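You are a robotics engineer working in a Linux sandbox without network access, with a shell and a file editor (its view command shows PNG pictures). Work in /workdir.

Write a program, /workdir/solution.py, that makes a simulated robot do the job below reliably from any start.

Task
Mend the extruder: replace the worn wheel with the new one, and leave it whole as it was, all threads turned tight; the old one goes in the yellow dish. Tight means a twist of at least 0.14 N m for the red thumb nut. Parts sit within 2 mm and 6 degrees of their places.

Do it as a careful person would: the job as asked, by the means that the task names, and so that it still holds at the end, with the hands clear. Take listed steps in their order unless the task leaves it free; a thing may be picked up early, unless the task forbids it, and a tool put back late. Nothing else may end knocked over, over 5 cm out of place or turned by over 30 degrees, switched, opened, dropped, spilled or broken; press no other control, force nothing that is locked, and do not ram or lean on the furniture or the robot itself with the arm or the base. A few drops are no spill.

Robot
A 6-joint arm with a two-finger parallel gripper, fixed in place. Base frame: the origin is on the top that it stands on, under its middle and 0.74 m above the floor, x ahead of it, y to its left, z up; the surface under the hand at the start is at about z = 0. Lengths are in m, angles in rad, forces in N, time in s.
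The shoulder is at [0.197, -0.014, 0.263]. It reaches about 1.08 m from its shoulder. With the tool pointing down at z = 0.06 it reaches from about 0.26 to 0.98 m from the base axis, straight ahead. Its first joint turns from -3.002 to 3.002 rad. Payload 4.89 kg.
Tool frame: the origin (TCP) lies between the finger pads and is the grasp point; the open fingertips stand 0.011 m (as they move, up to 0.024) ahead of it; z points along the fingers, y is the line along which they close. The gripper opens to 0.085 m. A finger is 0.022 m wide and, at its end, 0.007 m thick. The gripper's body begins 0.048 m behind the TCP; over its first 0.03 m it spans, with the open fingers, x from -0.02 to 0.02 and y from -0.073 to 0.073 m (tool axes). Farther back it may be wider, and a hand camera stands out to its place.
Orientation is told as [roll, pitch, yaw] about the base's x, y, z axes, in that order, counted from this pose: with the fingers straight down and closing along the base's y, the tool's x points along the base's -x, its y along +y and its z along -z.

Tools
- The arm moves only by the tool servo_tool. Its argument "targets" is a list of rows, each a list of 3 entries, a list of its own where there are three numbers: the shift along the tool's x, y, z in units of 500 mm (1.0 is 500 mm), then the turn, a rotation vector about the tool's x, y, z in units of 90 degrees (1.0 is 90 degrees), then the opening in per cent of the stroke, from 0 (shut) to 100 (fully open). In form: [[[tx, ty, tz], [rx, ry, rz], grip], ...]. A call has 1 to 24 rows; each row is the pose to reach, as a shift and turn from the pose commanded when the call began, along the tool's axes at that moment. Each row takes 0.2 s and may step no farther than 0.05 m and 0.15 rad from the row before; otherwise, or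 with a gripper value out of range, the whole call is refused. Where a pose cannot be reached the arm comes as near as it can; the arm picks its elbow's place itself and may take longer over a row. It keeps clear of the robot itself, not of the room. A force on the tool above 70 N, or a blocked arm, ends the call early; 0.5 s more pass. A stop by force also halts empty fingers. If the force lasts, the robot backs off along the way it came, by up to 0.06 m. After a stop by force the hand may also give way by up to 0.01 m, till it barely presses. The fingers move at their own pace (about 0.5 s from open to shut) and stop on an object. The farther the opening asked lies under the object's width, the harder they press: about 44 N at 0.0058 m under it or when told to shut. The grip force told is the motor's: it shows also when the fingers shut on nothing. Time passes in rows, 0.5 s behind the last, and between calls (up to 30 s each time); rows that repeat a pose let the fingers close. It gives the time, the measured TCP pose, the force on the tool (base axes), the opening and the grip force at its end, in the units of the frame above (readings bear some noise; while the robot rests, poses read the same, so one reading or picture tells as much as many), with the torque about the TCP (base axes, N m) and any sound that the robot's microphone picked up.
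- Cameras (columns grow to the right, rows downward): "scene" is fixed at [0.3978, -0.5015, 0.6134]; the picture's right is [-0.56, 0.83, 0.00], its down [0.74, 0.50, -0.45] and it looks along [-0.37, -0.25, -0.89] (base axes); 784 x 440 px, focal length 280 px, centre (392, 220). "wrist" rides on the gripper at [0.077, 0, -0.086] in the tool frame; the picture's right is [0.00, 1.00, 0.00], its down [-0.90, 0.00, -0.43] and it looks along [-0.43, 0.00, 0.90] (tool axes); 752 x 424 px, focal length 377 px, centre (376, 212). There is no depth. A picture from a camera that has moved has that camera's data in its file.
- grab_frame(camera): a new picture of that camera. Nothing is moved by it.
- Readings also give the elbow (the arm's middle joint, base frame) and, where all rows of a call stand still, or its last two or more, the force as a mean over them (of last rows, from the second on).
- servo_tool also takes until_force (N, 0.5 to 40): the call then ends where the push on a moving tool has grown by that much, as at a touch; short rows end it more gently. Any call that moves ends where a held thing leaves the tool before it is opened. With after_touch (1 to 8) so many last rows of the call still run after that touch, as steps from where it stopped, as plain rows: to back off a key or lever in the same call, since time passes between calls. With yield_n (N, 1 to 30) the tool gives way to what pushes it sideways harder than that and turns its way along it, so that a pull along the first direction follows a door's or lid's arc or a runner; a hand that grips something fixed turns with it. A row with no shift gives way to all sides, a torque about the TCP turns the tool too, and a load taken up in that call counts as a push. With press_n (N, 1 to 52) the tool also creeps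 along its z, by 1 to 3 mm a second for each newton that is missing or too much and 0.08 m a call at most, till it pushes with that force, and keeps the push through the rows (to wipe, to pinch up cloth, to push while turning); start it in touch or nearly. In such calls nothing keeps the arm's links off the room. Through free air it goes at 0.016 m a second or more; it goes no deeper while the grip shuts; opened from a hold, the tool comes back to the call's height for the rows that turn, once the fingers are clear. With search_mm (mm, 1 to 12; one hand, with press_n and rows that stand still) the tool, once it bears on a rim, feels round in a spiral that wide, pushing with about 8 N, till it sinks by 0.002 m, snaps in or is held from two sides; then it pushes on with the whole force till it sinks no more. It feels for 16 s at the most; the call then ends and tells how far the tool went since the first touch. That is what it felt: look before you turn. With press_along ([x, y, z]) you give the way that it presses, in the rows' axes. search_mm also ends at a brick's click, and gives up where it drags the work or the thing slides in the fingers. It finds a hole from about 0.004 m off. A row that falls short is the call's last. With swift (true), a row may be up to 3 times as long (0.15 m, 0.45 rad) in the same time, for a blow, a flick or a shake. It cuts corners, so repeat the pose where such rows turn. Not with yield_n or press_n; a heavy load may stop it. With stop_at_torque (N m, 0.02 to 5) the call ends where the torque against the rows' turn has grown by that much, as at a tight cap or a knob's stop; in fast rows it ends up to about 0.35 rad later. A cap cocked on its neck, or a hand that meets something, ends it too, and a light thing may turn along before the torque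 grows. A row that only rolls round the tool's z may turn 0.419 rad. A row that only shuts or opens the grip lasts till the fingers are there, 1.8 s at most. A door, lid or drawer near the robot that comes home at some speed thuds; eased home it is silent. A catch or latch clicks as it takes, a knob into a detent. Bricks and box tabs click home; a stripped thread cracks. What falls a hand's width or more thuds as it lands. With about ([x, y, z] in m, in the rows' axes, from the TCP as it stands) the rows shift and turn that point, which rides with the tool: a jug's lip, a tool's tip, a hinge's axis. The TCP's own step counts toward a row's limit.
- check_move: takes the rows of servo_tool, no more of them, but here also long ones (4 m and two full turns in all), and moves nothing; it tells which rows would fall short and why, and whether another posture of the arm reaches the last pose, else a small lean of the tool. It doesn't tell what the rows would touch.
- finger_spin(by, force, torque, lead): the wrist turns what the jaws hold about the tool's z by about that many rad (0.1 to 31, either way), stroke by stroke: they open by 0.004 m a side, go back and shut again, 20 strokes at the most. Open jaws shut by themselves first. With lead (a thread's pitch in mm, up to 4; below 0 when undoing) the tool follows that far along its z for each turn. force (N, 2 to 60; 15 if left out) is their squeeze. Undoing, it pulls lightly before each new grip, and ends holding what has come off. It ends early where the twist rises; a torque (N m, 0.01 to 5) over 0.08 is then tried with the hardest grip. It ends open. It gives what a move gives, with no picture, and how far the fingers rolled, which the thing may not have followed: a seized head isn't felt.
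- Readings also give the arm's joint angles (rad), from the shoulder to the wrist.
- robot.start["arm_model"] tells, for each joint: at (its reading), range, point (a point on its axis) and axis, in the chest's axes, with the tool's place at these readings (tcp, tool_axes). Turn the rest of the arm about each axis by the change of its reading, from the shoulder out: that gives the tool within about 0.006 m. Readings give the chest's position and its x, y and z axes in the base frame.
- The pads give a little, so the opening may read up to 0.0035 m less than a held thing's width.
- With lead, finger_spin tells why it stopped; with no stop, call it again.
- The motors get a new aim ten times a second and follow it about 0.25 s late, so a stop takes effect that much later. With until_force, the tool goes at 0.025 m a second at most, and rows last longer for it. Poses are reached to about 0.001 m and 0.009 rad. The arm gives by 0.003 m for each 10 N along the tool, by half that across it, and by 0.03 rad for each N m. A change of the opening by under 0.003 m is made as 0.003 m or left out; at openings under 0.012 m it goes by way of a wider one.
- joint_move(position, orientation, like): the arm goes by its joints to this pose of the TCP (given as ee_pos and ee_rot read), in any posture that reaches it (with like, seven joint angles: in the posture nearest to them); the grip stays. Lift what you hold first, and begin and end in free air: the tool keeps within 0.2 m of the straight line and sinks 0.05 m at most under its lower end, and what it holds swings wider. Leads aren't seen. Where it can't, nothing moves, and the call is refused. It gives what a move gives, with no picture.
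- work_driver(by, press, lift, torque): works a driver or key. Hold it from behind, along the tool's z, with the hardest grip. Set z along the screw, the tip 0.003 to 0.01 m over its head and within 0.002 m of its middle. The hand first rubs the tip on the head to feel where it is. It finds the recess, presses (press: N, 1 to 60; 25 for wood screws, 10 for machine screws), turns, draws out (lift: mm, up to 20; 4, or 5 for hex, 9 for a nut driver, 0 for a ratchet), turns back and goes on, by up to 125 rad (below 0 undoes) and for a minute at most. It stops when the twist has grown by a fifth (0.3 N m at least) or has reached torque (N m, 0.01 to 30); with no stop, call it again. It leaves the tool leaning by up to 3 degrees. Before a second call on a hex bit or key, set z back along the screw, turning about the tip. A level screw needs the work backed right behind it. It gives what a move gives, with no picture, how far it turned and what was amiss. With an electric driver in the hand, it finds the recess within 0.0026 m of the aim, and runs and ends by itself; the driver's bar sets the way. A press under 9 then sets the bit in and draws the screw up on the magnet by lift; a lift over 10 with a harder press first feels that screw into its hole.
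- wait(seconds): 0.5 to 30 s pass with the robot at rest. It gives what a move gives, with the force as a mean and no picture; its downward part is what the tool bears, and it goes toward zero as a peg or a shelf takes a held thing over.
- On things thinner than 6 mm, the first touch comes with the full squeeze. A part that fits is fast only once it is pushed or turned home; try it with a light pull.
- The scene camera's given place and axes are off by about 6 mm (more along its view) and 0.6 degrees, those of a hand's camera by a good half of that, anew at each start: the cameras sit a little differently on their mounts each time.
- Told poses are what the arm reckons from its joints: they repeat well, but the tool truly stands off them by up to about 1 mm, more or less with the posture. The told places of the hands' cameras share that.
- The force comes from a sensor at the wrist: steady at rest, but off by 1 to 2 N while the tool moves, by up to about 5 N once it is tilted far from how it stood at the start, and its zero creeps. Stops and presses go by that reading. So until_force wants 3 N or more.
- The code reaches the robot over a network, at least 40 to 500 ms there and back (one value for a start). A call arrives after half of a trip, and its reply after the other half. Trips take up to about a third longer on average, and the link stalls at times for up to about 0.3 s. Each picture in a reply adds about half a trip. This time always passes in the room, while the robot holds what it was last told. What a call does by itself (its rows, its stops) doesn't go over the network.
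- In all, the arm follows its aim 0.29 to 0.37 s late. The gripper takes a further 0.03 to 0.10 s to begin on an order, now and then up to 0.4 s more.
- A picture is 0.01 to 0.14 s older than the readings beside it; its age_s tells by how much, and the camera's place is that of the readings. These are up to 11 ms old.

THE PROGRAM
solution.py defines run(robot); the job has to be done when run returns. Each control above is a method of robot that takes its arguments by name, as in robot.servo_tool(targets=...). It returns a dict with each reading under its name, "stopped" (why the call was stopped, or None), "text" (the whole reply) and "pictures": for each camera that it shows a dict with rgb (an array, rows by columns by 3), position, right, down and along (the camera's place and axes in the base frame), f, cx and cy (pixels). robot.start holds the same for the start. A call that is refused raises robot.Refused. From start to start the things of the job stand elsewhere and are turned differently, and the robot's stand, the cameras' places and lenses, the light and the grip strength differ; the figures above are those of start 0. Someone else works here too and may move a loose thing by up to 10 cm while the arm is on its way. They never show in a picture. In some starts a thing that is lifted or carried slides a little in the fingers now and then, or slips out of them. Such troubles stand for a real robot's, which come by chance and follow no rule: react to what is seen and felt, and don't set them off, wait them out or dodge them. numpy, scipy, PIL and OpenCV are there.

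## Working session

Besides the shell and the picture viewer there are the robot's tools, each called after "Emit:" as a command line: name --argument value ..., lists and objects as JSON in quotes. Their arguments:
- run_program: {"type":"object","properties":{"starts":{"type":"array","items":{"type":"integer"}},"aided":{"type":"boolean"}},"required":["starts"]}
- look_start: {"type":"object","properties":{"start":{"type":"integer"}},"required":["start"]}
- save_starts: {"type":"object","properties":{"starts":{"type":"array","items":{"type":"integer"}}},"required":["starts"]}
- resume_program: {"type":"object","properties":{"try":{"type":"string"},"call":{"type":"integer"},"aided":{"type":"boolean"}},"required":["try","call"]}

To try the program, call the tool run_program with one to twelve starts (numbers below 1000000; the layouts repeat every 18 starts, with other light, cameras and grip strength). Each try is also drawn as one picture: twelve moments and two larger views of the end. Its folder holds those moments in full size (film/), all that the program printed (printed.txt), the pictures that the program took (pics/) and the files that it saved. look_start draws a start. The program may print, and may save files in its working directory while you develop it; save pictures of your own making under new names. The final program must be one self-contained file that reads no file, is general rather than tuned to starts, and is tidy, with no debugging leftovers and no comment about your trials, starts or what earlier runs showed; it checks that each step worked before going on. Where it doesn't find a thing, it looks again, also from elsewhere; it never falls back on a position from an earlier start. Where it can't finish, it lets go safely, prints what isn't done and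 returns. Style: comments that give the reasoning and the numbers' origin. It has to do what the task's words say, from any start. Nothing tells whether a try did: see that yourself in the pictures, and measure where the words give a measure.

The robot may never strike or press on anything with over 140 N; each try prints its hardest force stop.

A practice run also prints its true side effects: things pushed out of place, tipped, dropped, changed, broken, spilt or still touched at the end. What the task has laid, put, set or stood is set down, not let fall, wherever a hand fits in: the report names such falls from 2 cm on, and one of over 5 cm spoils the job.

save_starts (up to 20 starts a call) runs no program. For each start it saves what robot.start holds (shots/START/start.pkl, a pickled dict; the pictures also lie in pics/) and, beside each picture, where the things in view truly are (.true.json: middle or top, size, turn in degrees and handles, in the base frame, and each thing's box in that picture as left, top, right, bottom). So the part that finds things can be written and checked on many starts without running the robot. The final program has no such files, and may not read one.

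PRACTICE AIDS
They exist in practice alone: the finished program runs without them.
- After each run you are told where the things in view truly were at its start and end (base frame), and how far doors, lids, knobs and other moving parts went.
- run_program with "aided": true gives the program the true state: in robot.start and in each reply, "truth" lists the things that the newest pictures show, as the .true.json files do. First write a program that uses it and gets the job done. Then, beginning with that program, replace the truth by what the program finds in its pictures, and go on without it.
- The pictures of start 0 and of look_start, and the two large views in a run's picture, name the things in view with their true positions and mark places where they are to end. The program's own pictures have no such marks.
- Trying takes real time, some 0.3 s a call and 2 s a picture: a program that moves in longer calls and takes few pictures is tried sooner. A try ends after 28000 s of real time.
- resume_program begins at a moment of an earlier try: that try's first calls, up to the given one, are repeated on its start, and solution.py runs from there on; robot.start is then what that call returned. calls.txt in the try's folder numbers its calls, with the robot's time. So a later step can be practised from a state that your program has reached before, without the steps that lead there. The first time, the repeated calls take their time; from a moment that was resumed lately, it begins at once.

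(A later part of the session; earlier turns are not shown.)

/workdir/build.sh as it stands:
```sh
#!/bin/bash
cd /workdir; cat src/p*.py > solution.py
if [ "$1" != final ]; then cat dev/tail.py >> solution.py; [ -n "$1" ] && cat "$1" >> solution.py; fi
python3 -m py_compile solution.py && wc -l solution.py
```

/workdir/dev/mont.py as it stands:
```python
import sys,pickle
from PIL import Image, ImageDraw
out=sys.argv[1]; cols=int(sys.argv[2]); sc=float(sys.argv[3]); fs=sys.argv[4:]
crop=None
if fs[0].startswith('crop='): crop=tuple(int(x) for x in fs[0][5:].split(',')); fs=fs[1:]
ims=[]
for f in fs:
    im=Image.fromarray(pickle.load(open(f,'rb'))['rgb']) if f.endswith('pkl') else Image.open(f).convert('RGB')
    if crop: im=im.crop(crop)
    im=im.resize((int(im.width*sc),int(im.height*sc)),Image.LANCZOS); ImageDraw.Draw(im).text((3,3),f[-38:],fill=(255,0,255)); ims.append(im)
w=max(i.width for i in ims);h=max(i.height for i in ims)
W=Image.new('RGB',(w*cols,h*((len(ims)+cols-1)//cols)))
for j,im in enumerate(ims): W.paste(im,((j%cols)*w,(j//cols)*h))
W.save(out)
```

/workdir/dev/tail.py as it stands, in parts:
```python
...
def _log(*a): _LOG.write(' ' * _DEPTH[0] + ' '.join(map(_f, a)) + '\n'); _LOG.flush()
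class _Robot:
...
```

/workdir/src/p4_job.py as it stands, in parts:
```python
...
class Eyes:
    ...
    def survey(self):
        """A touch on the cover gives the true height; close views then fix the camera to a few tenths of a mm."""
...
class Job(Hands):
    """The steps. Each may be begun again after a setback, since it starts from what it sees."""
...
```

Emit:
run_program --starts '[232,233,234,235,236,237,238,239,240,241,242,243]'

```text
start 232: the program ran to its end; ended at 1143 s after 268 calls; force stops 0; side effects: none; picture: runs/055_start232/film.png
truly, at the start (base frame, m): new wheel middle [0.329, 0.168, 0.017], turned 47.0 degrees; extruder cover middle [0.453, 0.17, 0.087], turned 45.0 degrees; red thumb nut middle [0.426, 0.143, 0.098], turned 45.0 degrees; red thumb nut middle [0.479, 0.197, 0.098], turned 45.0 degrees; feed scrap top [0.541, 0.293, 0.013], turned 45.0 degrees; yellow dish middle [0.541, 0.293, 0.02], turned 45.0 degrees; extruder middle [0.453, 0.17, 0.056], turned 45.0 degrees; extruder leaflet middle [0.272, 0.387, 0.133], turned 54.0 degrees; repair jig plate middle [0.442, 0.18, 0.01], turned 45.0 degrees
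truly, at the end (base frame, m): extruder cover middle [0.453, 0.17, 0.087], turned 44.0 degrees; red thumb nut middle [0.425, 0.143, 0.098], turned 11.0 degrees; red thumb nut middle [0.48, 0.196, 0.098], turned 35.0 degrees; worn wheel middle [0.541, 0.293, 0.021], turned 45.0 degrees; feed scrap top [0.541, 0.293, 0.013], turned 45.0 degrees; extruder leaflet middle [0.272, 0.387, 0.133], turned 54.0 degrees
Done: the new wheel is in, the cover is on, both nuts are tight and the worn wheel is in the dish.

start 233: the program ran to its end; ended at 1190 s after 267 calls; force stops 0; side effects: none; picture: runs/055_start233/film.png
truly, at the start (base frame, m): new wheel middle [0.421, 0.17, 0.017], turned 143.0 degrees; extruder cover middle [0.559, 0.134, 0.087], turned 45.0 degrees; red thumb nut middle [0.532, 0.108, 0.098], turned 45.0 degrees; red thumb nut middle [0.585, 0.161, 0.098], turned 45.0 degrees; feed scrap top [0.647, 0.258, 0.013], turned 45.0 degrees; extruder middle [0.559, 0.134, 0.056], turned 45.0 degrees; extruder leaflet middle [0.335, 0.301, 0.133], turned 40.0 degrees; repair jig plate middle [0.548, 0.145, 0.01], turned 45.0 degrees; yellow dish middle [0.647, 0.258, 0.02], turned 45.0 degrees
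truly, at the end (base frame, m): extruder cover middle [0.559, 0.134, 0.087], turned 44.0 degrees; red thumb nut middle [0.531, 0.108, 0.098], turned 24.0 degrees; red thumb nut middle [0.586, 0.16, 0.098], turned -90.0 degrees; worn wheel middle [0.647, 0.258, 0.021], turned 45.0 degrees; feed scrap top [0.647, 0.258, 0.013], turned 45.0 degrees; extruder leaflet middle [0.335, 0.301, 0.133], turned 40.0 degrees
Done: the new wheel is in, the cover is on, both nuts are tight and the worn wheel is in the dish.

start 234: the program ran to its end; ended at 1119 s after 259 calls; force stops 0; side effects: none; picture: runs/055_start234/film.png
truly, at the start (base frame, m): new wheel middle [0.33, -0.337, 0.017], turned -132.0 degrees; extruder cover middle [0.25, -0.49, 0.087], turned -90.0 degrees; red thumb nut middle [0.25, -0.452, 0.098], turned -90.0 degrees; red thumb nut middle [0.25, -0.528, 0.098], turned -90.0 degrees; feed scrap top [0.275, -0.64, 0.013], turned -90.0 degrees; extruder middle [0.25, -0.49, 0.056], turned -90.0 degrees; repair jig plate middle [0.265, -0.49, 0.01], turned -90.0 degrees; extruder leaflet middle [0.535, -0.438, 0.133], turned -96.0 degrees; yellow dish middle [0.275, -0.64, 0.02], turned -90.0 degrees
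truly, at the end (base frame, m): extruder cover middle [0.25, -0.49, 0.087], turned -91.0 degrees; red thumb nut middle [0.251, -0.452, 0.098], turned -119.0 degrees; red thumb nut middle [0.249, -0.528, 0.098], turned -113.0 degrees; worn wheel middle [0.276, -0.64, 0.021], turned -90.0 degrees; feed scrap top [0.275, -0.64, 0.013], turned -90.0 degrees; extruder leaflet middle [0.535, -0.438, 0.133], turned -96.0 degrees
Done: the new wheel is in, the cover is on, both nuts are tight and the worn wheel is in the dish.

start 235: the program ran to its end; ended at 1575 s after 430 calls; force stops 0; side effects: none; picture: runs/055_start235/film.png
truly, at the start (base frame, m): new wheel middle [0.322, 0.127, 0.017], turned 165.0 degrees; extruder cover middle [0.453, 0.17, 0.087], turned 45.0 degrees; red thumb nut middle [0.426, 0.143, 0.098], turned 45.0 degrees; red thumb nut middle [0.479, 0.197, 0.098], turned 45.0 degrees; feed scrap top [0.541, 0.294, 0.013], turned 45.0 degrees; extruder middle [0.453, 0.17, 0.056], turned 45.0 degrees; repair jig plate middle [0.442, 0.18, 0.01], turned 45.0 degrees
truly, at the end (base frame, m): extruder cover middle [0.453, 0.171, 0.088], turned 46.0 degrees; red thumb nut middle [0.426, 0.143, 0.098], turned 40.0 degrees; red thumb nut middle [0.479, 0.197, 0.099], turned 69.0 degrees; worn wheel middle [0.544, 0.297, 0.021], turned 47.0 degrees; feed scrap top [0.544, 0.296, 0.013], turned 47.0 degrees; extruder leaflet middle [0.202, 0.334, 0.133], turned 41.0 degrees
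Setback: a part slipped out of the fingers.
Setback: something is in the way of the fingers at the far thumb nut.
Setback: something is in the way of the fingers at the far thumb nut.
Setback: something is in the way of the fingers at the far thumb nut.
Setback: something is in the way of the fingers at the far thumb nut.
Done: the new wheel is in, the cover is on, both nuts are tight and the worn wheel is in the dish.

start 236: the program ran to its end; ended at 1208 s after 295 calls; force stops 0; side effects: none; picture: runs/055_start236/film.png
truly, at the start (base frame, m): new wheel middle [0.464, 0.163, 0.017], turned -125.0 degrees; extruder cover middle [0.523, 0.099, 0.087], turned 45.0 degrees; red thumb nut middle [0.496, 0.072, 0.098], turned 45.0 degrees; red thumb nut middle [0.55, 0.126, 0.098], turned 45.0 degrees; feed scrap top [0.612, 0.223, 0.013], turned 45.0 degrees; yellow dish middle [0.612, 0.223, 0.02], turned 45.0 degrees; extruder middle [0.523, 0.099, 0.056], turned 45.0 degrees; extruder leaflet middle [0.317, 0.287, 0.133], turned 45.0 degrees; repair jig plate middle [0.513, 0.11, 0.01], turned 45.0 degrees
truly, at the end (base frame, m): extruder cover middle [0.523, 0.099, 0.087], turned 45.0 degrees; red thumb nut middle [0.497, 0.072, 0.098], turned 76.0 degrees; red thumb nut middle [0.55, 0.126, 0.098], turned -86.0 degrees; worn wheel middle [0.612, 0.223, 0.021], turned 45.0 degrees; feed scrap top [0.612, 0.223, 0.013], turned 45.0 degrees; extruder leaflet middle [0.333, 0.295, 0.133], turned 45.0 degrees
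Setback: the fingers missed the near thumb nut.
Done: the new wheel is in, the cover is on, both nuts are tight and the worn wheel is in the dish.

start 237: the program ran to its end; ended at 1137 s after 268 calls; force stops 0; side effects: none; picture: runs/055_start237/film.png
truly, at the start (base frame, m): new wheel middle [0.502, 0.188, 0.017], turned 73.0 degrees; extruder cover middle [0.453, 0.099, 0.087], turned 45.0 degrees; red thumb nut middle [0.426, 0.072, 0.098], turned 45.0 degrees; red thumb nut middle [0.479, 0.126, 0.098], turned 45.0 degrees; feed scrap top [0.365, 0.151, 0.013], turned -44.0 degrees; extruder leaflet middle [0.313, 0.364, 0.133], turned 54.0 degrees
truly, at the end (base frame, m): extruder cover middle [0.453, 0.1, 0.087], turned 45.0 degrees; red thumb nut middle [0.426, 0.072, 0.098], turned 71.0 degrees; red thumb nut middle [0.48, 0.127, 0.098], turned -44.0 degrees; worn wheel middle [0.365, 0.152, 0.021], turned 45.0 degrees; feed scrap top [0.365, 0.151, 0.013], turned -44.0 degrees; extruder leaflet middle [0.313, 0.364, 0.133], turned 54.0 degrees
Setback: a part slipped out of the fingers.
Done: the new wheel is in, the cover is on, both nuts are tight and the worn wheel is in the dish.

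start 238: the program ran to its end; ended at 1124 s after 259 calls; force stops 0; side effects: none; picture: runs/055_start238/film.png
truly, at the start (base frame, m): new wheel middle [0.301, -0.333, 0.017], turned 151.0 degrees; extruder cover middle [0.25, -0.49, 0.087], turned -90.0 degrees; red thumb nut middle [0.25, -0.452, 0.098], turned -90.0 degrees; red thumb nut middle [0.25, -0.528, 0.098], turned -90.0 degrees; feed scrap top [0.275, -0.64, 0.013], turned -90.0 degrees; extruder leaflet middle [0.537, -0.454, 0.133], turned -86.0 degrees
truly, at the end (base frame, m): extruder cover middle [0.25, -0.49, 0.087], turned -91.0 degrees; red thumb nut middle [0.251, -0.452, 0.098], turned -118.0 degrees; red thumb nut middle [0.25, -0.528, 0.098], turned -121.0 degrees; worn wheel middle [0.275, -0.641, 0.021], turned -90.0 degrees; feed scrap top [0.275, -0.64, 0.013], turned -90.0 degrees; extruder leaflet middle [0.537, -0.454, 0.133], turned -86.0 degrees
Done: the new wheel is in, the cover is on, both nuts are tight and the worn wheel is in the dish.

start 239: the program ran to its end; ended at 1203 s after 291 calls; force stops 0; side effects: none; picture: runs/055_start239/film.png
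truly, at the start (base frame, m): new wheel middle [0.261, -0.21, 0.017], turned -12.0 degrees; extruder cover middle [0.39, -0.3, 0.087], turned 0.0 degrees; red thumb nut middle [0.352, -0.3, 0.098], turned 0.0 degrees; red thumb nut middle [0.428, -0.3, 0.098], turned 0.0 degrees; feed scrap top [0.338, -0.197, 0.013], turned 161.0 degrees; extruder leaflet middle [0.372, -0.012, 0.133], turned 6.0 degrees
truly, at the end (base frame, m): extruder cover middle [0.391, -0.3, 0.087], turned 0.0 degrees; red thumb nut middle [0.353, -0.301, 0.098], turned 103.0 degrees; red thumb nut middle [0.429, -0.3, 0.098], turned -29.0 degrees; worn wheel middle [0.338, -0.197, 0.021], turned 0.0 degrees; feed scrap top [0.338, -0.197, 0.013], turned 161.0 degrees; extruder leaflet middle [0.382, -0.039, 0.133], turned 9.0 degrees
Done: the new wheel is in, the cover is on, both nuts are tight and the worn wheel is in the dish.

start 240: the program ran to its end; ended at 1228 s after 367 calls; force stops 0; side effects: none; picture: runs/055_start240/film.png
truly, at the start (base frame, m): new wheel middle [0.318, -0.317, 0.017], turned 94.0 degrees; extruder cover middle [0.25, -0.49, 0.087], turned -90.0 degrees; red thumb nut middle [0.25, -0.452, 0.098], turned -90.0 degrees; red thumb nut middle [0.25, -0.528, 0.098], turned -90.0 degrees; feed scrap top [0.304, -0.607, 0.013], turned 96.0 degrees
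truly, at the end (base frame, m): extruder cover middle [0.25, -0.49, 0.087], turned -91.0 degrees; red thumb nut middle [0.251, -0.452, 0.098], turned -117.0 degrees; red thumb nut middle [0.25, -0.528, 0.098], turned -118.0 degrees; worn wheel middle [0.305, -0.607, 0.021], turned -90.0 degrees; feed scrap top [0.304, -0.607, 0.013], turned 96.0 degrees; extruder leaflet middle [0.533, -0.495, 0.133], turned -81.0 degrees
Setback: the extruder was not found.
Done: the new wheel is in, the cover is on, both nuts are tight and the worn wheel is in the dish.

start 241: the program ran to its end; ended at 1130 s after 262 calls; force stops 0; side effects: none; picture: runs/055_start241/film.png
truly, at the start (base frame, m): new wheel middle [0.324, -0.367, 0.017], turned 92.0 degrees; extruder cover middle [0.25, -0.49, 0.087], turned -90.0 degrees; red thumb nut middle [0.25, -0.452, 0.098], turned -90.0 degrees; red thumb nut middle [0.25, -0.528, 0.098], turned -90.0 degrees; feed scrap top [0.283, -0.609, 0.013], turned -5.0 degrees; extruder middle [0.25, -0.49, 0.056], turned -90.0 degrees; extruder leaflet middle [0.539, -0.554, 0.133], turned -94.0 degrees; repair jig plate middle [0.265, -0.49, 0.01], turned -90.0 degrees
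truly, at the end (base frame, m): extruder cover middle [0.251, -0.49, 0.087], turned -90.0 degrees; red thumb nut middle [0.25, -0.452, 0.098], turned -119.0 degrees; red thumb nut middle [0.25, -0.528, 0.098], turned -114.0 degrees; worn wheel middle [0.284, -0.609, 0.021], turned -91.0 degrees; feed scrap top [0.283, -0.609, 0.013], turned -5.0 degrees; extruder leaflet middle [0.539, -0.554, 0.133], turned -94.0 degrees
Done: the new wheel is in, the cover is on, both nuts are tight and the worn wheel is in the dish.

start 242: the program ran to its end; ended at 1162 s after 285 calls; force stops 0; side effects: none; picture: runs/055_start242/film.png
truly, at the start (base frame, m): new wheel middle [0.545, 0.233, 0.017], turned -13.0 degrees; extruder cover middle [0.559, 0.134, 0.087], turned 45.0 degrees; red thumb nut middle [0.532, 0.108, 0.098], turned 45.0 degrees; red thumb nut middle [0.585, 0.161, 0.098], turned 45.0 degrees; feed scrap top [0.647, 0.258, 0.013], turned 45.0 degrees; extruder middle [0.559, 0.134, 0.056], turned 45.0 degrees
truly, at the end (base frame, m): extruder cover middle [0.558, 0.135, 0.087], turned 45.0 degrees; red thumb nut middle [0.531, 0.108, 0.098], turned 92.0 degrees; red thumb nut middle [0.585, 0.161, 0.098], turned 23.0 degrees; worn wheel middle [0.647, 0.259, 0.021], turned 45.0 degrees; feed scrap top [0.647, 0.258, 0.013], turned 45.0 degrees; extruder leaflet middle [0.421, 0.389, 0.133], turned 48.0 degrees
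Done: the new wheel is in, the cover is on, both nuts are tight and the worn wheel is in the dish.

start 243: the program ran to its end; ended at 1321 s after 290 calls; force stops 0; side effects: none; picture: runs/055_start243/film.png
truly, at the start (base frame, m): new wheel middle [0.385, 0.045, 0.017], turned 18.0 degrees; extruder cover middle [0.523, 0.17, 0.087], turned 45.0 degrees; red thumb nut middle [0.496, 0.143, 0.098], turned 45.0 degrees; red thumb nut middle [0.55, 0.197, 0.098], turned 45.0 degrees; feed scrap top [0.612, 0.294, 0.013], turned 45.0 degrees; extruder middle [0.523, 0.17, 0.056], turned 45.0 degrees; repair jig plate middle [0.513, 0.18, 0.01], turned 45.0 degrees; yellow dish middle [0.612, 0.294, 0.02], turned 45.0 degrees; extruder leaflet middle [0.303, 0.361, 0.133], turned 39.0 degrees
truly, at the end (base frame, m): extruder cover middle [0.524, 0.17, 0.087], turned 45.0 degrees; red thumb nut middle [0.496, 0.143, 0.098], turned 19.0 degrees; red thumb nut middle [0.551, 0.196, 0.098], turned 22.0 degrees; worn wheel middle [0.611, 0.294, 0.021], turned 46.0 degrees; feed scrap top [0.612, 0.294, 0.013], turned 45.0 degrees; extruder leaflet middle [0.303, 0.361, 0.133], turned 39.0 degrees
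Done: the new wheel is in, the cover is on, both nuts are tight and the worn wheel is in the dish.
```

```bash
cd /workdir; cmp solution.py old/solution_final_v7.py && echo same; cat runs/055_start235/printed.txt; grep -n "finger_spin" runs/055_start235/calls.txt | tr '\n' ';'; echo; ls runs/055_start235/pics | grep png | tr '\n' ' '; echo; head -50 runs/055_start240/calls.txt | tr '\n' ';'; ls runs/055_start240/pics | grep png | head -60 | tr '\n' ' '
```

```text
same
Setback: a part slipped out of the fingers.
Setback: something is in the way of the fingers at the far thumb nut.
Setback: something is in the way of the fingers at the far thumb nut.
Setback: something is in the way of the fingers at the far thumb nut.
Setback: something is in the way of the fingers at the far thumb nut.
Done: the new wheel is in, the cover is on, both nuts are tight and the worn wheel is in the dish.
41:41 149.6 s finger_spin;42:42 213.1 s finger_spin;43:43 273.3 s finger_spin;65:65 384.2 s finger_spin;67:67 448.2 s finger_spin;69:69 510.3 s finger_spin;206:206 840.2 s finger_spin;207:207 901.5 s finger_spin;208:208 935.5 s finger_spin;402:402 1425.7 s finger_spin;403:403 1488.1 s finger_spin;404:404 1513.2 s finger_spin;419:419 1550.5 s finger_spin;
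000_scene.png 000_wrist.png 002_scene.png 003_wrist.png 007_wrist.png 009_wrist.png 013_wrist.png 017_wrist.png 019_wrist.png 022_wrist.png 029_wrist.png 032_wrist.png 034_wrist.png 038_wrist.png 041_wrist.png 043_wrist.png 061_wrist.png 069_wrist.png 071_wrist.png 074_wrist.png 091_wrist.png 097_wrist.png 099_wrist.png 102_wrist.png 108_wrist.png 112_wrist.png 118_wrist.png 121_wrist.png 123_wrist.png 125_wrist.png 131_wrist.png 135_wrist.png 142_wrist.png 144_wrist.png 146_wrist.png 148_wrist.png 150_wrist.png 152_wrist.png 160_wrist.png 164_wrist.png 171_wrist.png 174_wrist.png 176_wrist.png 178_wrist.png 180_wrist.png 182_wrist.png 192_wrist.png 197_wrist.png 204_wrist.png 206_wrist.png 208_wrist.png 210_wrist.png 212_wrist.png 214_wrist.png 222_wrist.png 226_wrist.png 238_wrist.png 240_wrist.png 242_wrist.png 245_wrist.png 247_wrist.png 249_wrist.png 256_wrist.png 259_wrist.png 261_wrist.png 264_wrist.png 268_wrist.png 272_wrist.png 275_wrist.png 283_wrist.png 285_wrist.png 287_wrist.png 289_wrist.png 291_wrist.png 295_wrist.png 297_wrist.png 300_wrist.png 303_wrist.png 306_wrist.png 314_wrist.png 316_wrist.png 318_wrist.png 322_wrist.png 325_wrist.png 328_wrist.png 336_wrist.png 338_wrist.png 340_wrist.png 343_wrist.png 346_wrist.png 350_wrist.png 358_wrist.png 360_wrist.png 362_wrist.png 365_wrist.png 368_wrist.png 371_wrist.png 383_wrist.png 387_wrist.png 393_wrist.png 395_wrist.png 399_wrist.png 402_wrist.png 410_wrist.png 414_wrist.png 420_wrist.png 422_wrist.png 429_wrist.png 433_wrist.png 443_wrist.png 445_wrist.png 447_wrist.png 449_wrist.png 458_wrist.png 460_wrist.png 462_wrist.png 464_wrist.png 
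1 1.1 s servo_tool;2 1.2 s grab_frame;3 1.3 s grab_frame;4 2.4 s servo_tool;5 3.2 s servo_tool;6 4.1 s servo_tool;7 4.2 s grab_frame;8 5.2 s servo_tool;9 6.0 s servo_tool;10 6.9 s servo_tool;11 7.0 s grab_frame;12 8.0 s servo_tool;13 8.9 s servo_tool;14 9.8 s servo_tool;15 9.8 s grab_frame;16 10.8 s servo_tool;17 11.7 s servo_tool;18 11.8 s grab_frame;19 12.7 s servo_tool;20 13.6 s servo_tool;21 13.7 s grab_frame;22 14.6 s servo_tool;23 15.5 s servo_tool;24 15.6 s grab_frame;25 16.6 s servo_tool;26 17.5 s servo_tool;27 18.4 s servo_tool;28 18.4 s grab_frame;29 19.4 s servo_tool;30 20.3 s servo_tool;31 21.2 s servo_tool;32 21.3 s grab_frame;33 22.2 s servo_tool;34 23.1 s servo_tool;35 24.0 s servo_tool;36 24.1 s grab_frame;37 25.0 s servo_tool;38 25.9 s servo_tool;39 26.0 s grab_frame;40 26.9 s servo_tool;41 27.8 s servo_tool;42 27.9 s grab_frame;43 28.9 s servo_tool;44 29.7 s servo_tool;45 29.8 s grab_frame;46 30.8 s servo_tool;47 31.6 s servo_tool;48 32.5 s servo_tool;49 33.4 s servo_tool;50 33.5 s grab_frame;000_scene.png 000_wrist.png 002_scene.png 003_wrist.png 007_wrist.png 012_wrist.png 016_wrist.png 019_wrist.png 023_wrist.png 026_wrist.png 031_wrist.png 035_wrist.png 040_wrist.png 043_wrist.png 046_wrist.png 050_wrist.png 055_wrist.png 061_wrist.png 067_wrist.png 073_wrist.png 080_wrist.png 087_wrist.png 098_wrist.png 101_wrist.png 105_wrist.png 109_wrist.png 112_wrist.png 116_wrist.png 117_scene.png 118_wrist.png 120_wrist.png 123_wrist.png 127_wrist.png 136_wrist.png 138_wrist.png 142_wrist.png 145_wrist.png 148_wrist.png 150_wrist.png 157_wrist.png 159_wrist.png 162_wrist.png 166_wrist.png 168_wrist.png 170_wrist.png 186_wrist.png 193_wrist.png 195_wrist.png 197_wrist.png 212_wrist.png 218_wrist.png 220_wrist.png 222_wrist.png 229_wrist.png 233_wrist.png 239_wrist.png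 241_wrist.png 243_wrist.png 245_wrist.png 252_wrist.png 
```

View /workdir/runs/055_start235/film.png

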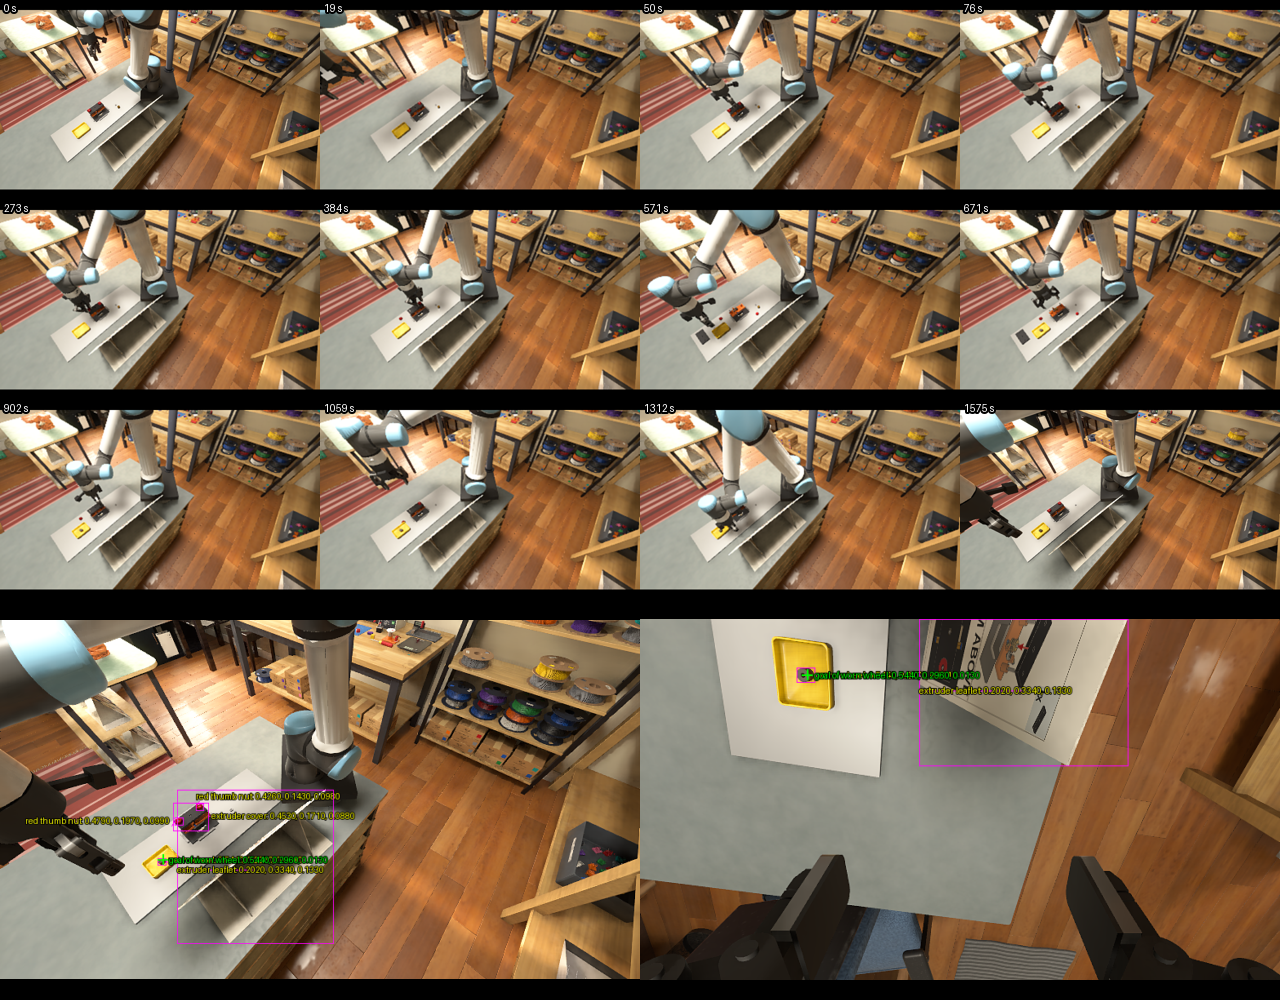

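```bash
cd /workdir && P=runs/055_start235/pics; python3 dev/mont.py dev/t66.png 3 0.62 $P/{272,275,283,295,297,316,318,338,340,360,362,383,387,462,464}_wrist.png; P=runs/055_start240/pics; python3 dev/mont.py dev/t67.png 4 0.46 $P/002_scene.png $P/{003,007,012,016,019,023,026,031,035,040,043,046,050,055,061,116}_wrist.png $P/117_scene.png $P/{118,120,123,127,136,138}_wrist.png
```

```text
(no output)
```

View /workdir/dev/t66.png

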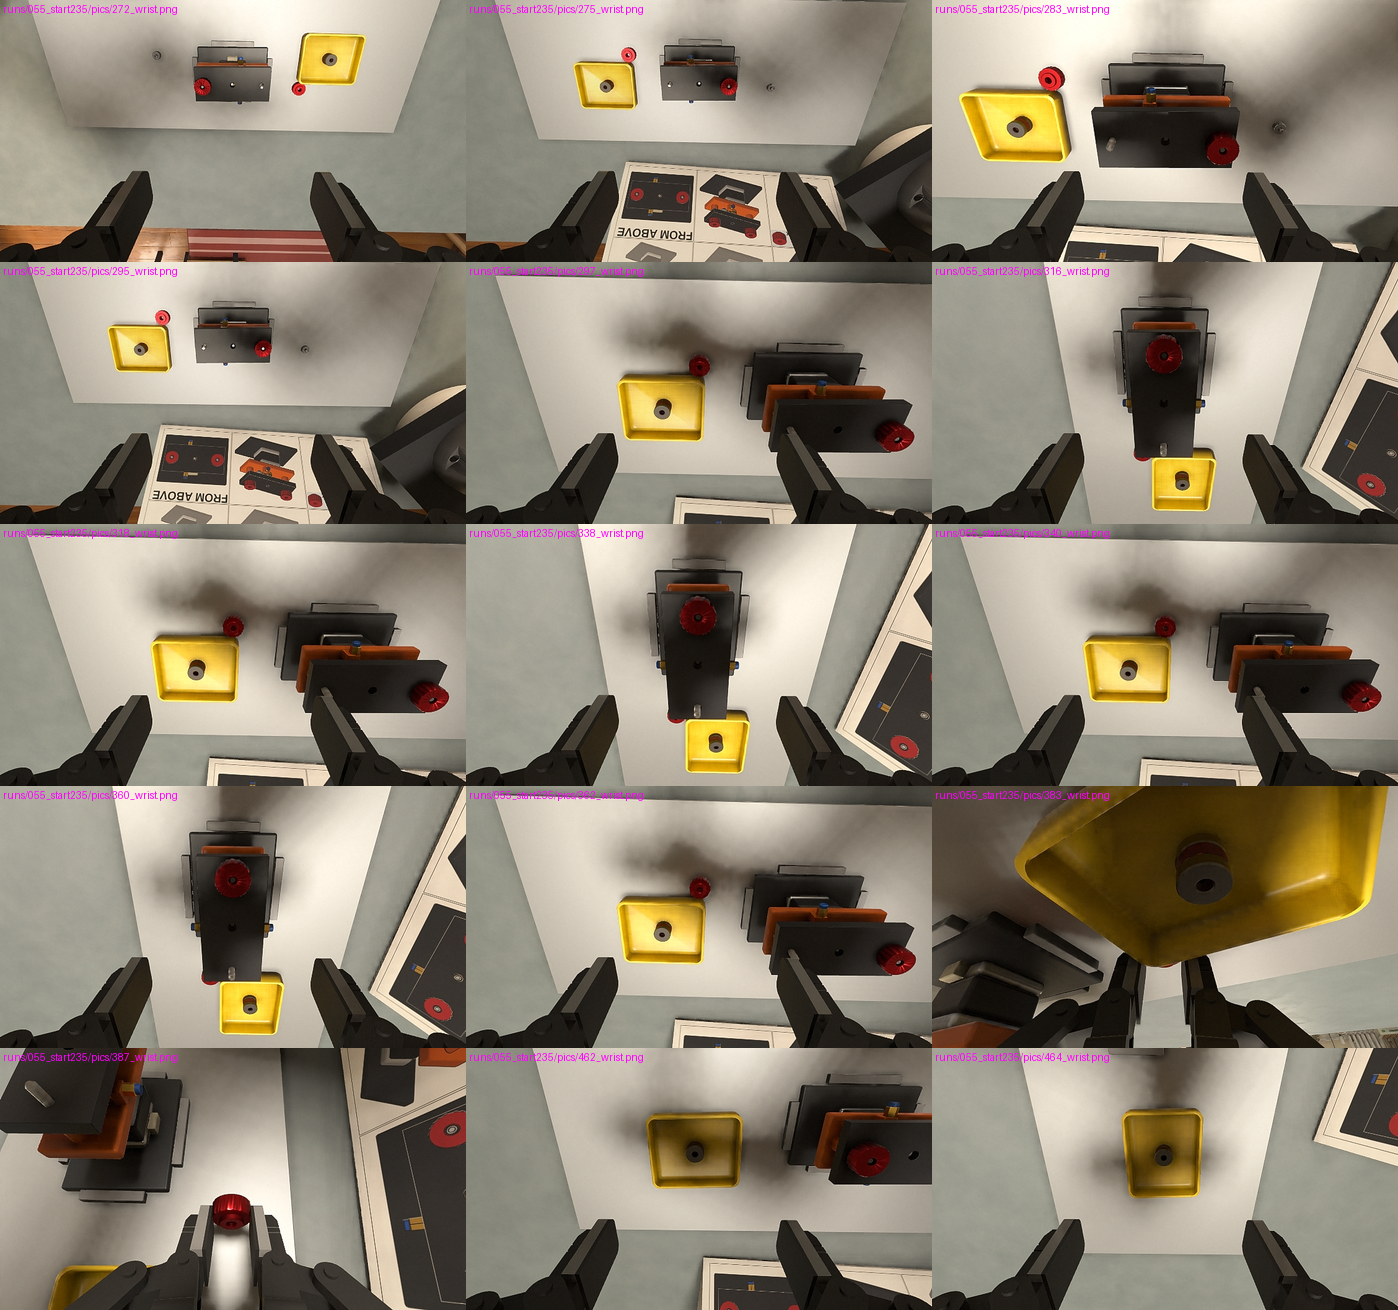

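View /workdir/dev/t67.png

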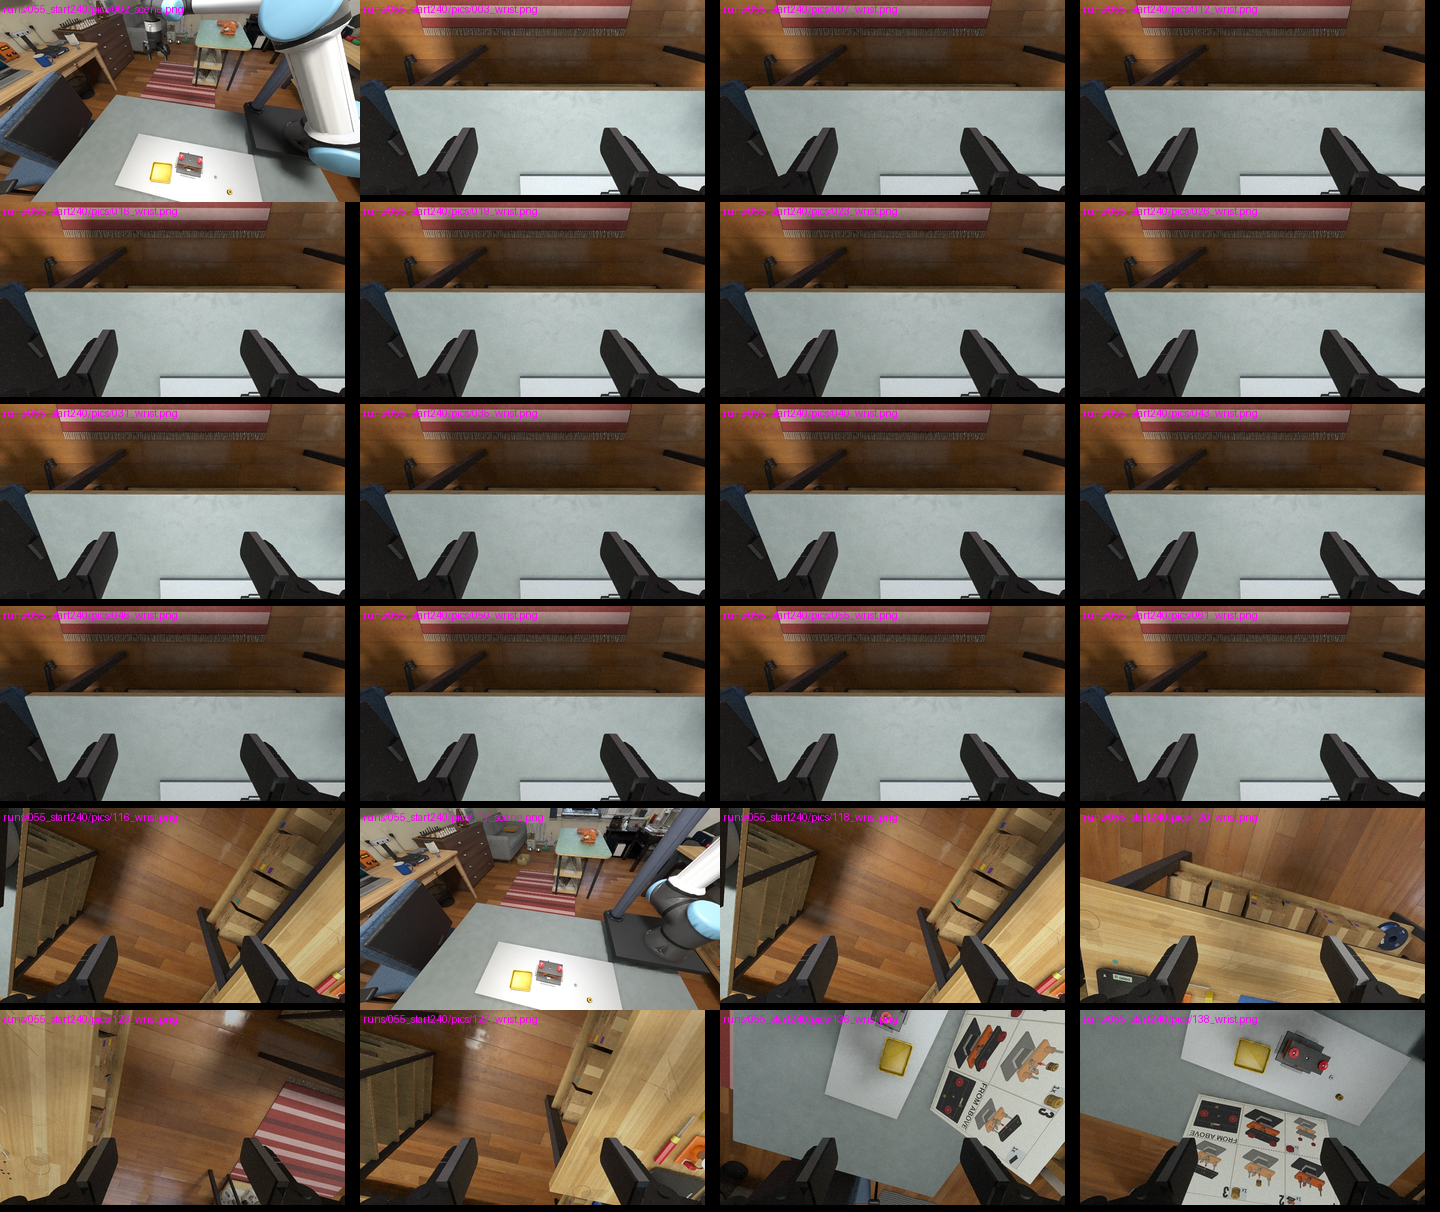

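```bash
cd /workdir && cat > /tmp/test_s.py <<'E'
def _t240(robot):
    r = _Robot(robot)
    keep = robot.servo_tool
    n = [0]
    class R:
        start, Refused = robot.start, robot.Refused
        def __getattr__(s, name):
            def call(**kw):
                out = getattr(r, name)(**kw)
                if name == 'servo_tool':
                    n[0] += 1
                    _log('ROWS', len(kw['targets']), np.array(kw['targets'][0][0]), np.array(kw['targets'][0][1]), np.array(kw['targets'][-1][0]), np.array(kw['targets'][-1][1]))
                    _log(out['text'])
                    if n[0] > 5: raise SystemError('enough')
                return out
            return call
    _log(robot.start['text'])
    try: Job(R()).survey()
    except Exception: _log(_tb.format_exc()[-300:])
run = _t240
E
./build.sh /tmp/test_s.py
```

```text
1673 solution.py
```

Emit:
run_program --starts '[240]' --aided true

```text
start 240: the program ran to its end; ended at 6 s after 9 calls; force stops 0; side effects: none; picture: runs/056_start240/film.png
truly, at the start (base frame, m): new wheel middle [0.318, -0.317, 0.017], turned 94.0 degrees; extruder cover middle [0.25, -0.49, 0.087], turned -90.0 degrees; red thumb nut middle [0.25, -0.452, 0.098], turned -90.0 degrees; red thumb nut middle [0.25, -0.528, 0.098], turned -90.0 degrees; feed scrap top [0.304, -0.607, 0.013], turned 96.0 degrees
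truly, at the end (base frame, m): new wheel middle [0.318, -0.317, 0.017], turned 94.0 degrees; extruder cover middle [0.25, -0.49, 0.087], turned -90.0 degrees; red thumb nut middle [0.25, -0.452, 0.098], turned -90.0 degrees; red thumb nut middle [0.25, -0.528, 0.098], turned -90.0 degrees; feed scrap top [0.304, -0.607, 0.013], turned 96.0 degrees
```

```bash
cd /workdir && cut -c1-420 runs/056_start240/log.txt | head -90
```

```text
t: 0.0
ee_pos: [-0.1987, -0.7502, 0.2461]
ee_rot: [-0.002, 0.002, 0.002]
wrist_force: [0.1, -0.1, 0.2]
torque: [0.02, 0.02, 0.01]
gripper_width: 0.0851
finger_force: 0.1
joint angles: [-2.073, 0.777, 0.0, 0.995, 1.773, 1.571, -2.073]
elbow: [-0.0769, -0.2639, 0.566]
chest position: [-0.0, -0.0003, 0.2631]
chest axes: [[1.0, 0.0004, 0.0], [-0.0004, 1.0, 0.0], [0.0, 0.0, 1.0]]
> survey
 > find_extruder
  #1 servo  t 1.1000 (-0.1990, -0.7502, 0.2764) (-0.0020, 0.0020, 0.0020) F (0.0000, 0.2000, 0.1000) T (-0.0500, 0.0000, -0.0300) w 0.0851 out of reach, approached as far as the arm can: row 2 (row 2: the arm would meet the robot's body; short by 0.008 m and 0.0 rad) 
  ROWS 9 [0.0001 -0.0001 -0.0386] [-0.0013 -0.0000 -0.0000] [0.0007 -0.0007 -0.3478] [-0.0013 -0.0000 -0.0000]
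  t: 1.1
ee_pos: [-0.199, -0.7502, 0.2764]
ee_rot: [-0.002, 0.002, 0.002]
wrist_force: [0.0, 0.2, 0.1]
torque: [-0.05, 0.0, -0.03]
gripper_width: 0.0851
finger_force: 0.0
joint angles: [-2.072, 0.761, 0.0, 0.942, 1.707, 1.571, -2.073]
elbow: [-0.0749, -0.261, 0.5709]
out of reach, approached as far as the arm can: row 2 (row 2: the arm would meet the robot's body; short by 0.008 m and 0.0 rad)
joints allow a turn about the tool's z of: [5.061, -0.873]
chest position: [-0.0, -0.0003, 0.2631]
chest axes: [[1.0, 0.0, 0.0], [0.0, 1.0, 0.0], [0.0, 0.0, 1.0]]
  #2 look w wheel [0.318, -0.317, 0.017] y94.0 t0; r cover [0.25, -0.49, 0.087] y-90.0 t0; umb nut [0.25, -0.452, 0.098] y-90.0 t0; umb nut [0.25, -0.528, 0.098] y-90.0 t0
  #3 look w wheel [0.318, -0.317, 0.017] y94.0 t0; r cover [0.25, -0.49, 0.087] y-90.0 t0; umb nut [0.25, -0.452, 0.098] y-90.0 t0; umb nut [0.25, -0.528, 0.098] y-90.0 t0
  #4 servo  t 2.3000 (-0.1990, -0.7502, 0.2762) (-0.0020, 0.0020, 0.0020) F (-0.3000, 0.2000, -0.1000) T (-0.0400, -0.0400, -0.0300) w 0.0851 out of reach, approached as far as the arm can: row 1 (row 1: the arm would meet the robot's body; short by 0.018 m and 0.0 rad) 
  ROWS 8 [0.0001 -0.0001 -0.0359] [-0.0013 -0.0000 -0.0000] [0.0006 -0.0006 -0.2872] [-0.0013 -0.0000 -0.0000]
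  t: 2.3
ee_pos: [-0.199, -0.7502, 0.2762]
ee_rot: [-0.002, 0.002, 0.002]
wrist_force: [-0.3, 0.2, -0.1]
torque: [-0.04, -0.04, -0.03]
gripper_width: 0.0851
finger_force: 0.0
joint angles: [-2.072, 0.763, 0.0, 0.942, 1.707, 1.571, -2.073]
elbow: [-0.0749, -0.261, 0.5709]
out of reach, approached as far as the arm can: row 1 (row 1: the arm would meet the robot's body; short by 0.018 m and 0.0 rad)
joints allow a turn about the tool's z of: [5.061, -0.873]
chest position: [-0.0, -0.0003, 0.2631]
chest axes: [[1.0, 0.0, 0.0], [0.0, 1.0, 0.0], [0.0, 0.0, 1.0]]
  #5 servo  t 3.2000 (-0.1990, -0.7502, 0.2762) (-0.0020, 0.0020, 0.0020) F (-0.2000, -0.2000, -0.2000) T (0.0200, -0.0300, -0.0200) w 0.0851 out of reach, approached as far as the arm can: row 1 (row 1: the arm would meet the robot's body; short by 0.024 m and 0.122 rad) 
  ROWS 13 [-0.0424 0.0043 -0.0222] [-0.0014 -0.0000 0.0759] [-0.5512 0.0554 -0.2888] [-0.0020 -0.0000 0.9864]
  t: 3.2
ee_pos: [-0.199, -0.7502, 0.2762]
ee_rot: [-0.002, 0.002, 0.002]
wrist_force: [-0.2, -0.2, -0.2]
torque: [0.02, -0.03, -0.02]
gripper_width: 0.0851
finger_force: 0.1
joint angles: [-2.072, 0.763, 0.0, 0.942, 1.707, 1.571, -2.073]
elbow: [-0.0749, -0.261, 0.5709]
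out of reach, approached as far as the arm can: row 1 (row 1: the arm would meet the robot's body; short by 0.024 m and 0.122 rad)
joints allow a turn about the tool's z of: [5.061, -0.873]
chest position: [-0.0, -0.0003, 0.2631]
chest axes: [[1.0, 0.0, 0.0], [0.0, 1.0, 0.0], [0.0, 0.0, 1.0]]
  #6 servo  t 4.1000 (-0.1990, -0.7502, 0.2762) (-0.0020, 0.0020, 0.0020) F (0.2000, 0.1000, 0.0000) T (-0.0300, 0.0400, -0.0300) w 0.0851 out of reach, approached as far as the arm can: row 1 (row 1: the arm would meet the robot's body; short by 0.039 m and 0.087 rad) 
  ROWS 15 [-0.0714 0.0207 -0.0207] [-0.0014 -0.0000 0.0543] [-0.9991 0.2901 -0.2902] [-0.0019 -0.0004 0.7598]
  t: 4.1
ee_pos: [-0.199, -0.7502, 0.2762]
ee_rot: [-0.002, 0.002, 0.002]
wrist_force: [0.2, 0.1, 0.0]
torque: [-0.03, 0.04, -0.03]
gripper_width: 0.0851
finger_force: 0.0
joint angles: [-2.072, 0.763, 0.0, 0.942, 1.707, 1.571, -2.073]
elbow: [-0.0749, -0.261, 0.5709]
out of reach, approached as far as the arm can: row 1 (row 1: the arm would meet the robot's body; short by 0.039 m and 0.087 rad)
joints allow a turn about the tool's z of: [5.061, -0.873]
chest position: [-0.0, -0.0003, 0.2631]
chest axes: [[1.0, 0.0, 0.0], [0.0, 1.0, 0.0], [0.0, 0.0, 1.0]]
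  #7 look w wheel [0.318, -0.317, 0.017] y94.0 t0; r cover [0.25, -0.49, 0.087] y-90.0 t0; umb nut [0.25, -0.452, 0.098] y-90.0 t0; umb nut [0.25, -0.528, 0.098] y-90.0 t0
  #8 servo  t 5.1000 (-0.1990, -0.7502, 0.2762) (-0.0020, 0.0020, 0.0020) F (0.1000, 0.1000, 0.1000) T (-0.0300, 0.0100, -0.0300) w 0.0851 out of reach, approached as far as the arm can: row 1 (row 1: the arm would meet the robot's body; short by 0.018 m and 0.0 rad) 
  ROWS 8 [0.0001 -0.0001 -0.0359] [-0.0013 -0.0000 -0.0000] [0.0006 -0.0006 -0.2876] [-0.0013 -0.0000 -0.0000]
  t: 5.1
ee_pos: [-0.199, -0.7502, 0.2762]
ee_rot: [-0.002, 0.002, 0.002]
wrist_force: [0.1, 0.1, 0.1]
torque: [-0.03, 0.01, -0.03]
gripper_width: 0.0851
finger_force: 0.0
joint angles: [-2.072, 0.763, 0.0, 0.942, 1.707, 1.571, -2.073]
elbow: [-0.0749, -0.261, 0.5709]
out of reach, approached as far as the arm can: row 1 (row 1: the arm would meet the robot's body; short by 0.018 m and 0.0 rad)
joints allow a turn about the tool's z of: [5.061, -0.873]
chest position: [-0.0, -0.0003, 0.2631]
```

Emit:
save_starts --starts '[240,258,276,294,312,330,348,366,384,402,420,438,456,474,492,510,528,546,564,582]'

```text
shots/240: start.pkl, pics/000_scene.true.json, pics/000_wrist.true.json
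shots/258: start.pkl, pics/000_scene.true.json, pics/000_wrist.true.json
shots/276: start.pkl, pics/000_scene.true.json, pics/000_wrist.true.json
shots/294: start.pkl, pics/000_scene.true.json, pics/000_wrist.true.json
shots/312: start.pkl, pics/000_scene.true.json, pics/000_wrist.true.json
shots/330: start.pkl, pics/000_scene.true.json, pics/000_wrist.true.json
shots/348: start.pkl, pics/000_scene.true.json, pics/000_wrist.true.json
shots/366: start.pkl, pics/000_scene.true.json, pics/000_wrist.true.json
shots/384: start.pkl, pics/000_scene.true.json, pics/000_wrist.true.json
shots/402: start.pkl, pics/000_scene.true.json, pics/000_wrist.true.json
shots/420: start.pkl, pics/000_scene.true.json, pics/000_wrist.true.json
shots/438: start.pkl, pics/000_scene.true.json, pics/000_wrist.true.json
shots/456: start.pkl, pics/000_scene.true.json, pics/000_wrist.true.json
shots/474: start.pkl, pics/000_scene.true.json, pics/000_wrist.true.json
shots/492: start.pkl, pics/000_scene.true.json, pics/000_wrist.true.json
shots/510: start.pkl, pics/000_scene.true.json, pics/000_wrist.true.json
shots/528: start.pkl, pics/000_scene.true.json, pics/000_wrist.true.json
shots/546: start.pkl, pics/000_scene.true.json, pics/000_wrist.true.json
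shots/564: start.pkl, pics/000_scene.true.json, pics/000_wrist.true.json
shots/582: start.pkl, pics/000_scene.true.json, pics/000_wrist.true.json
```

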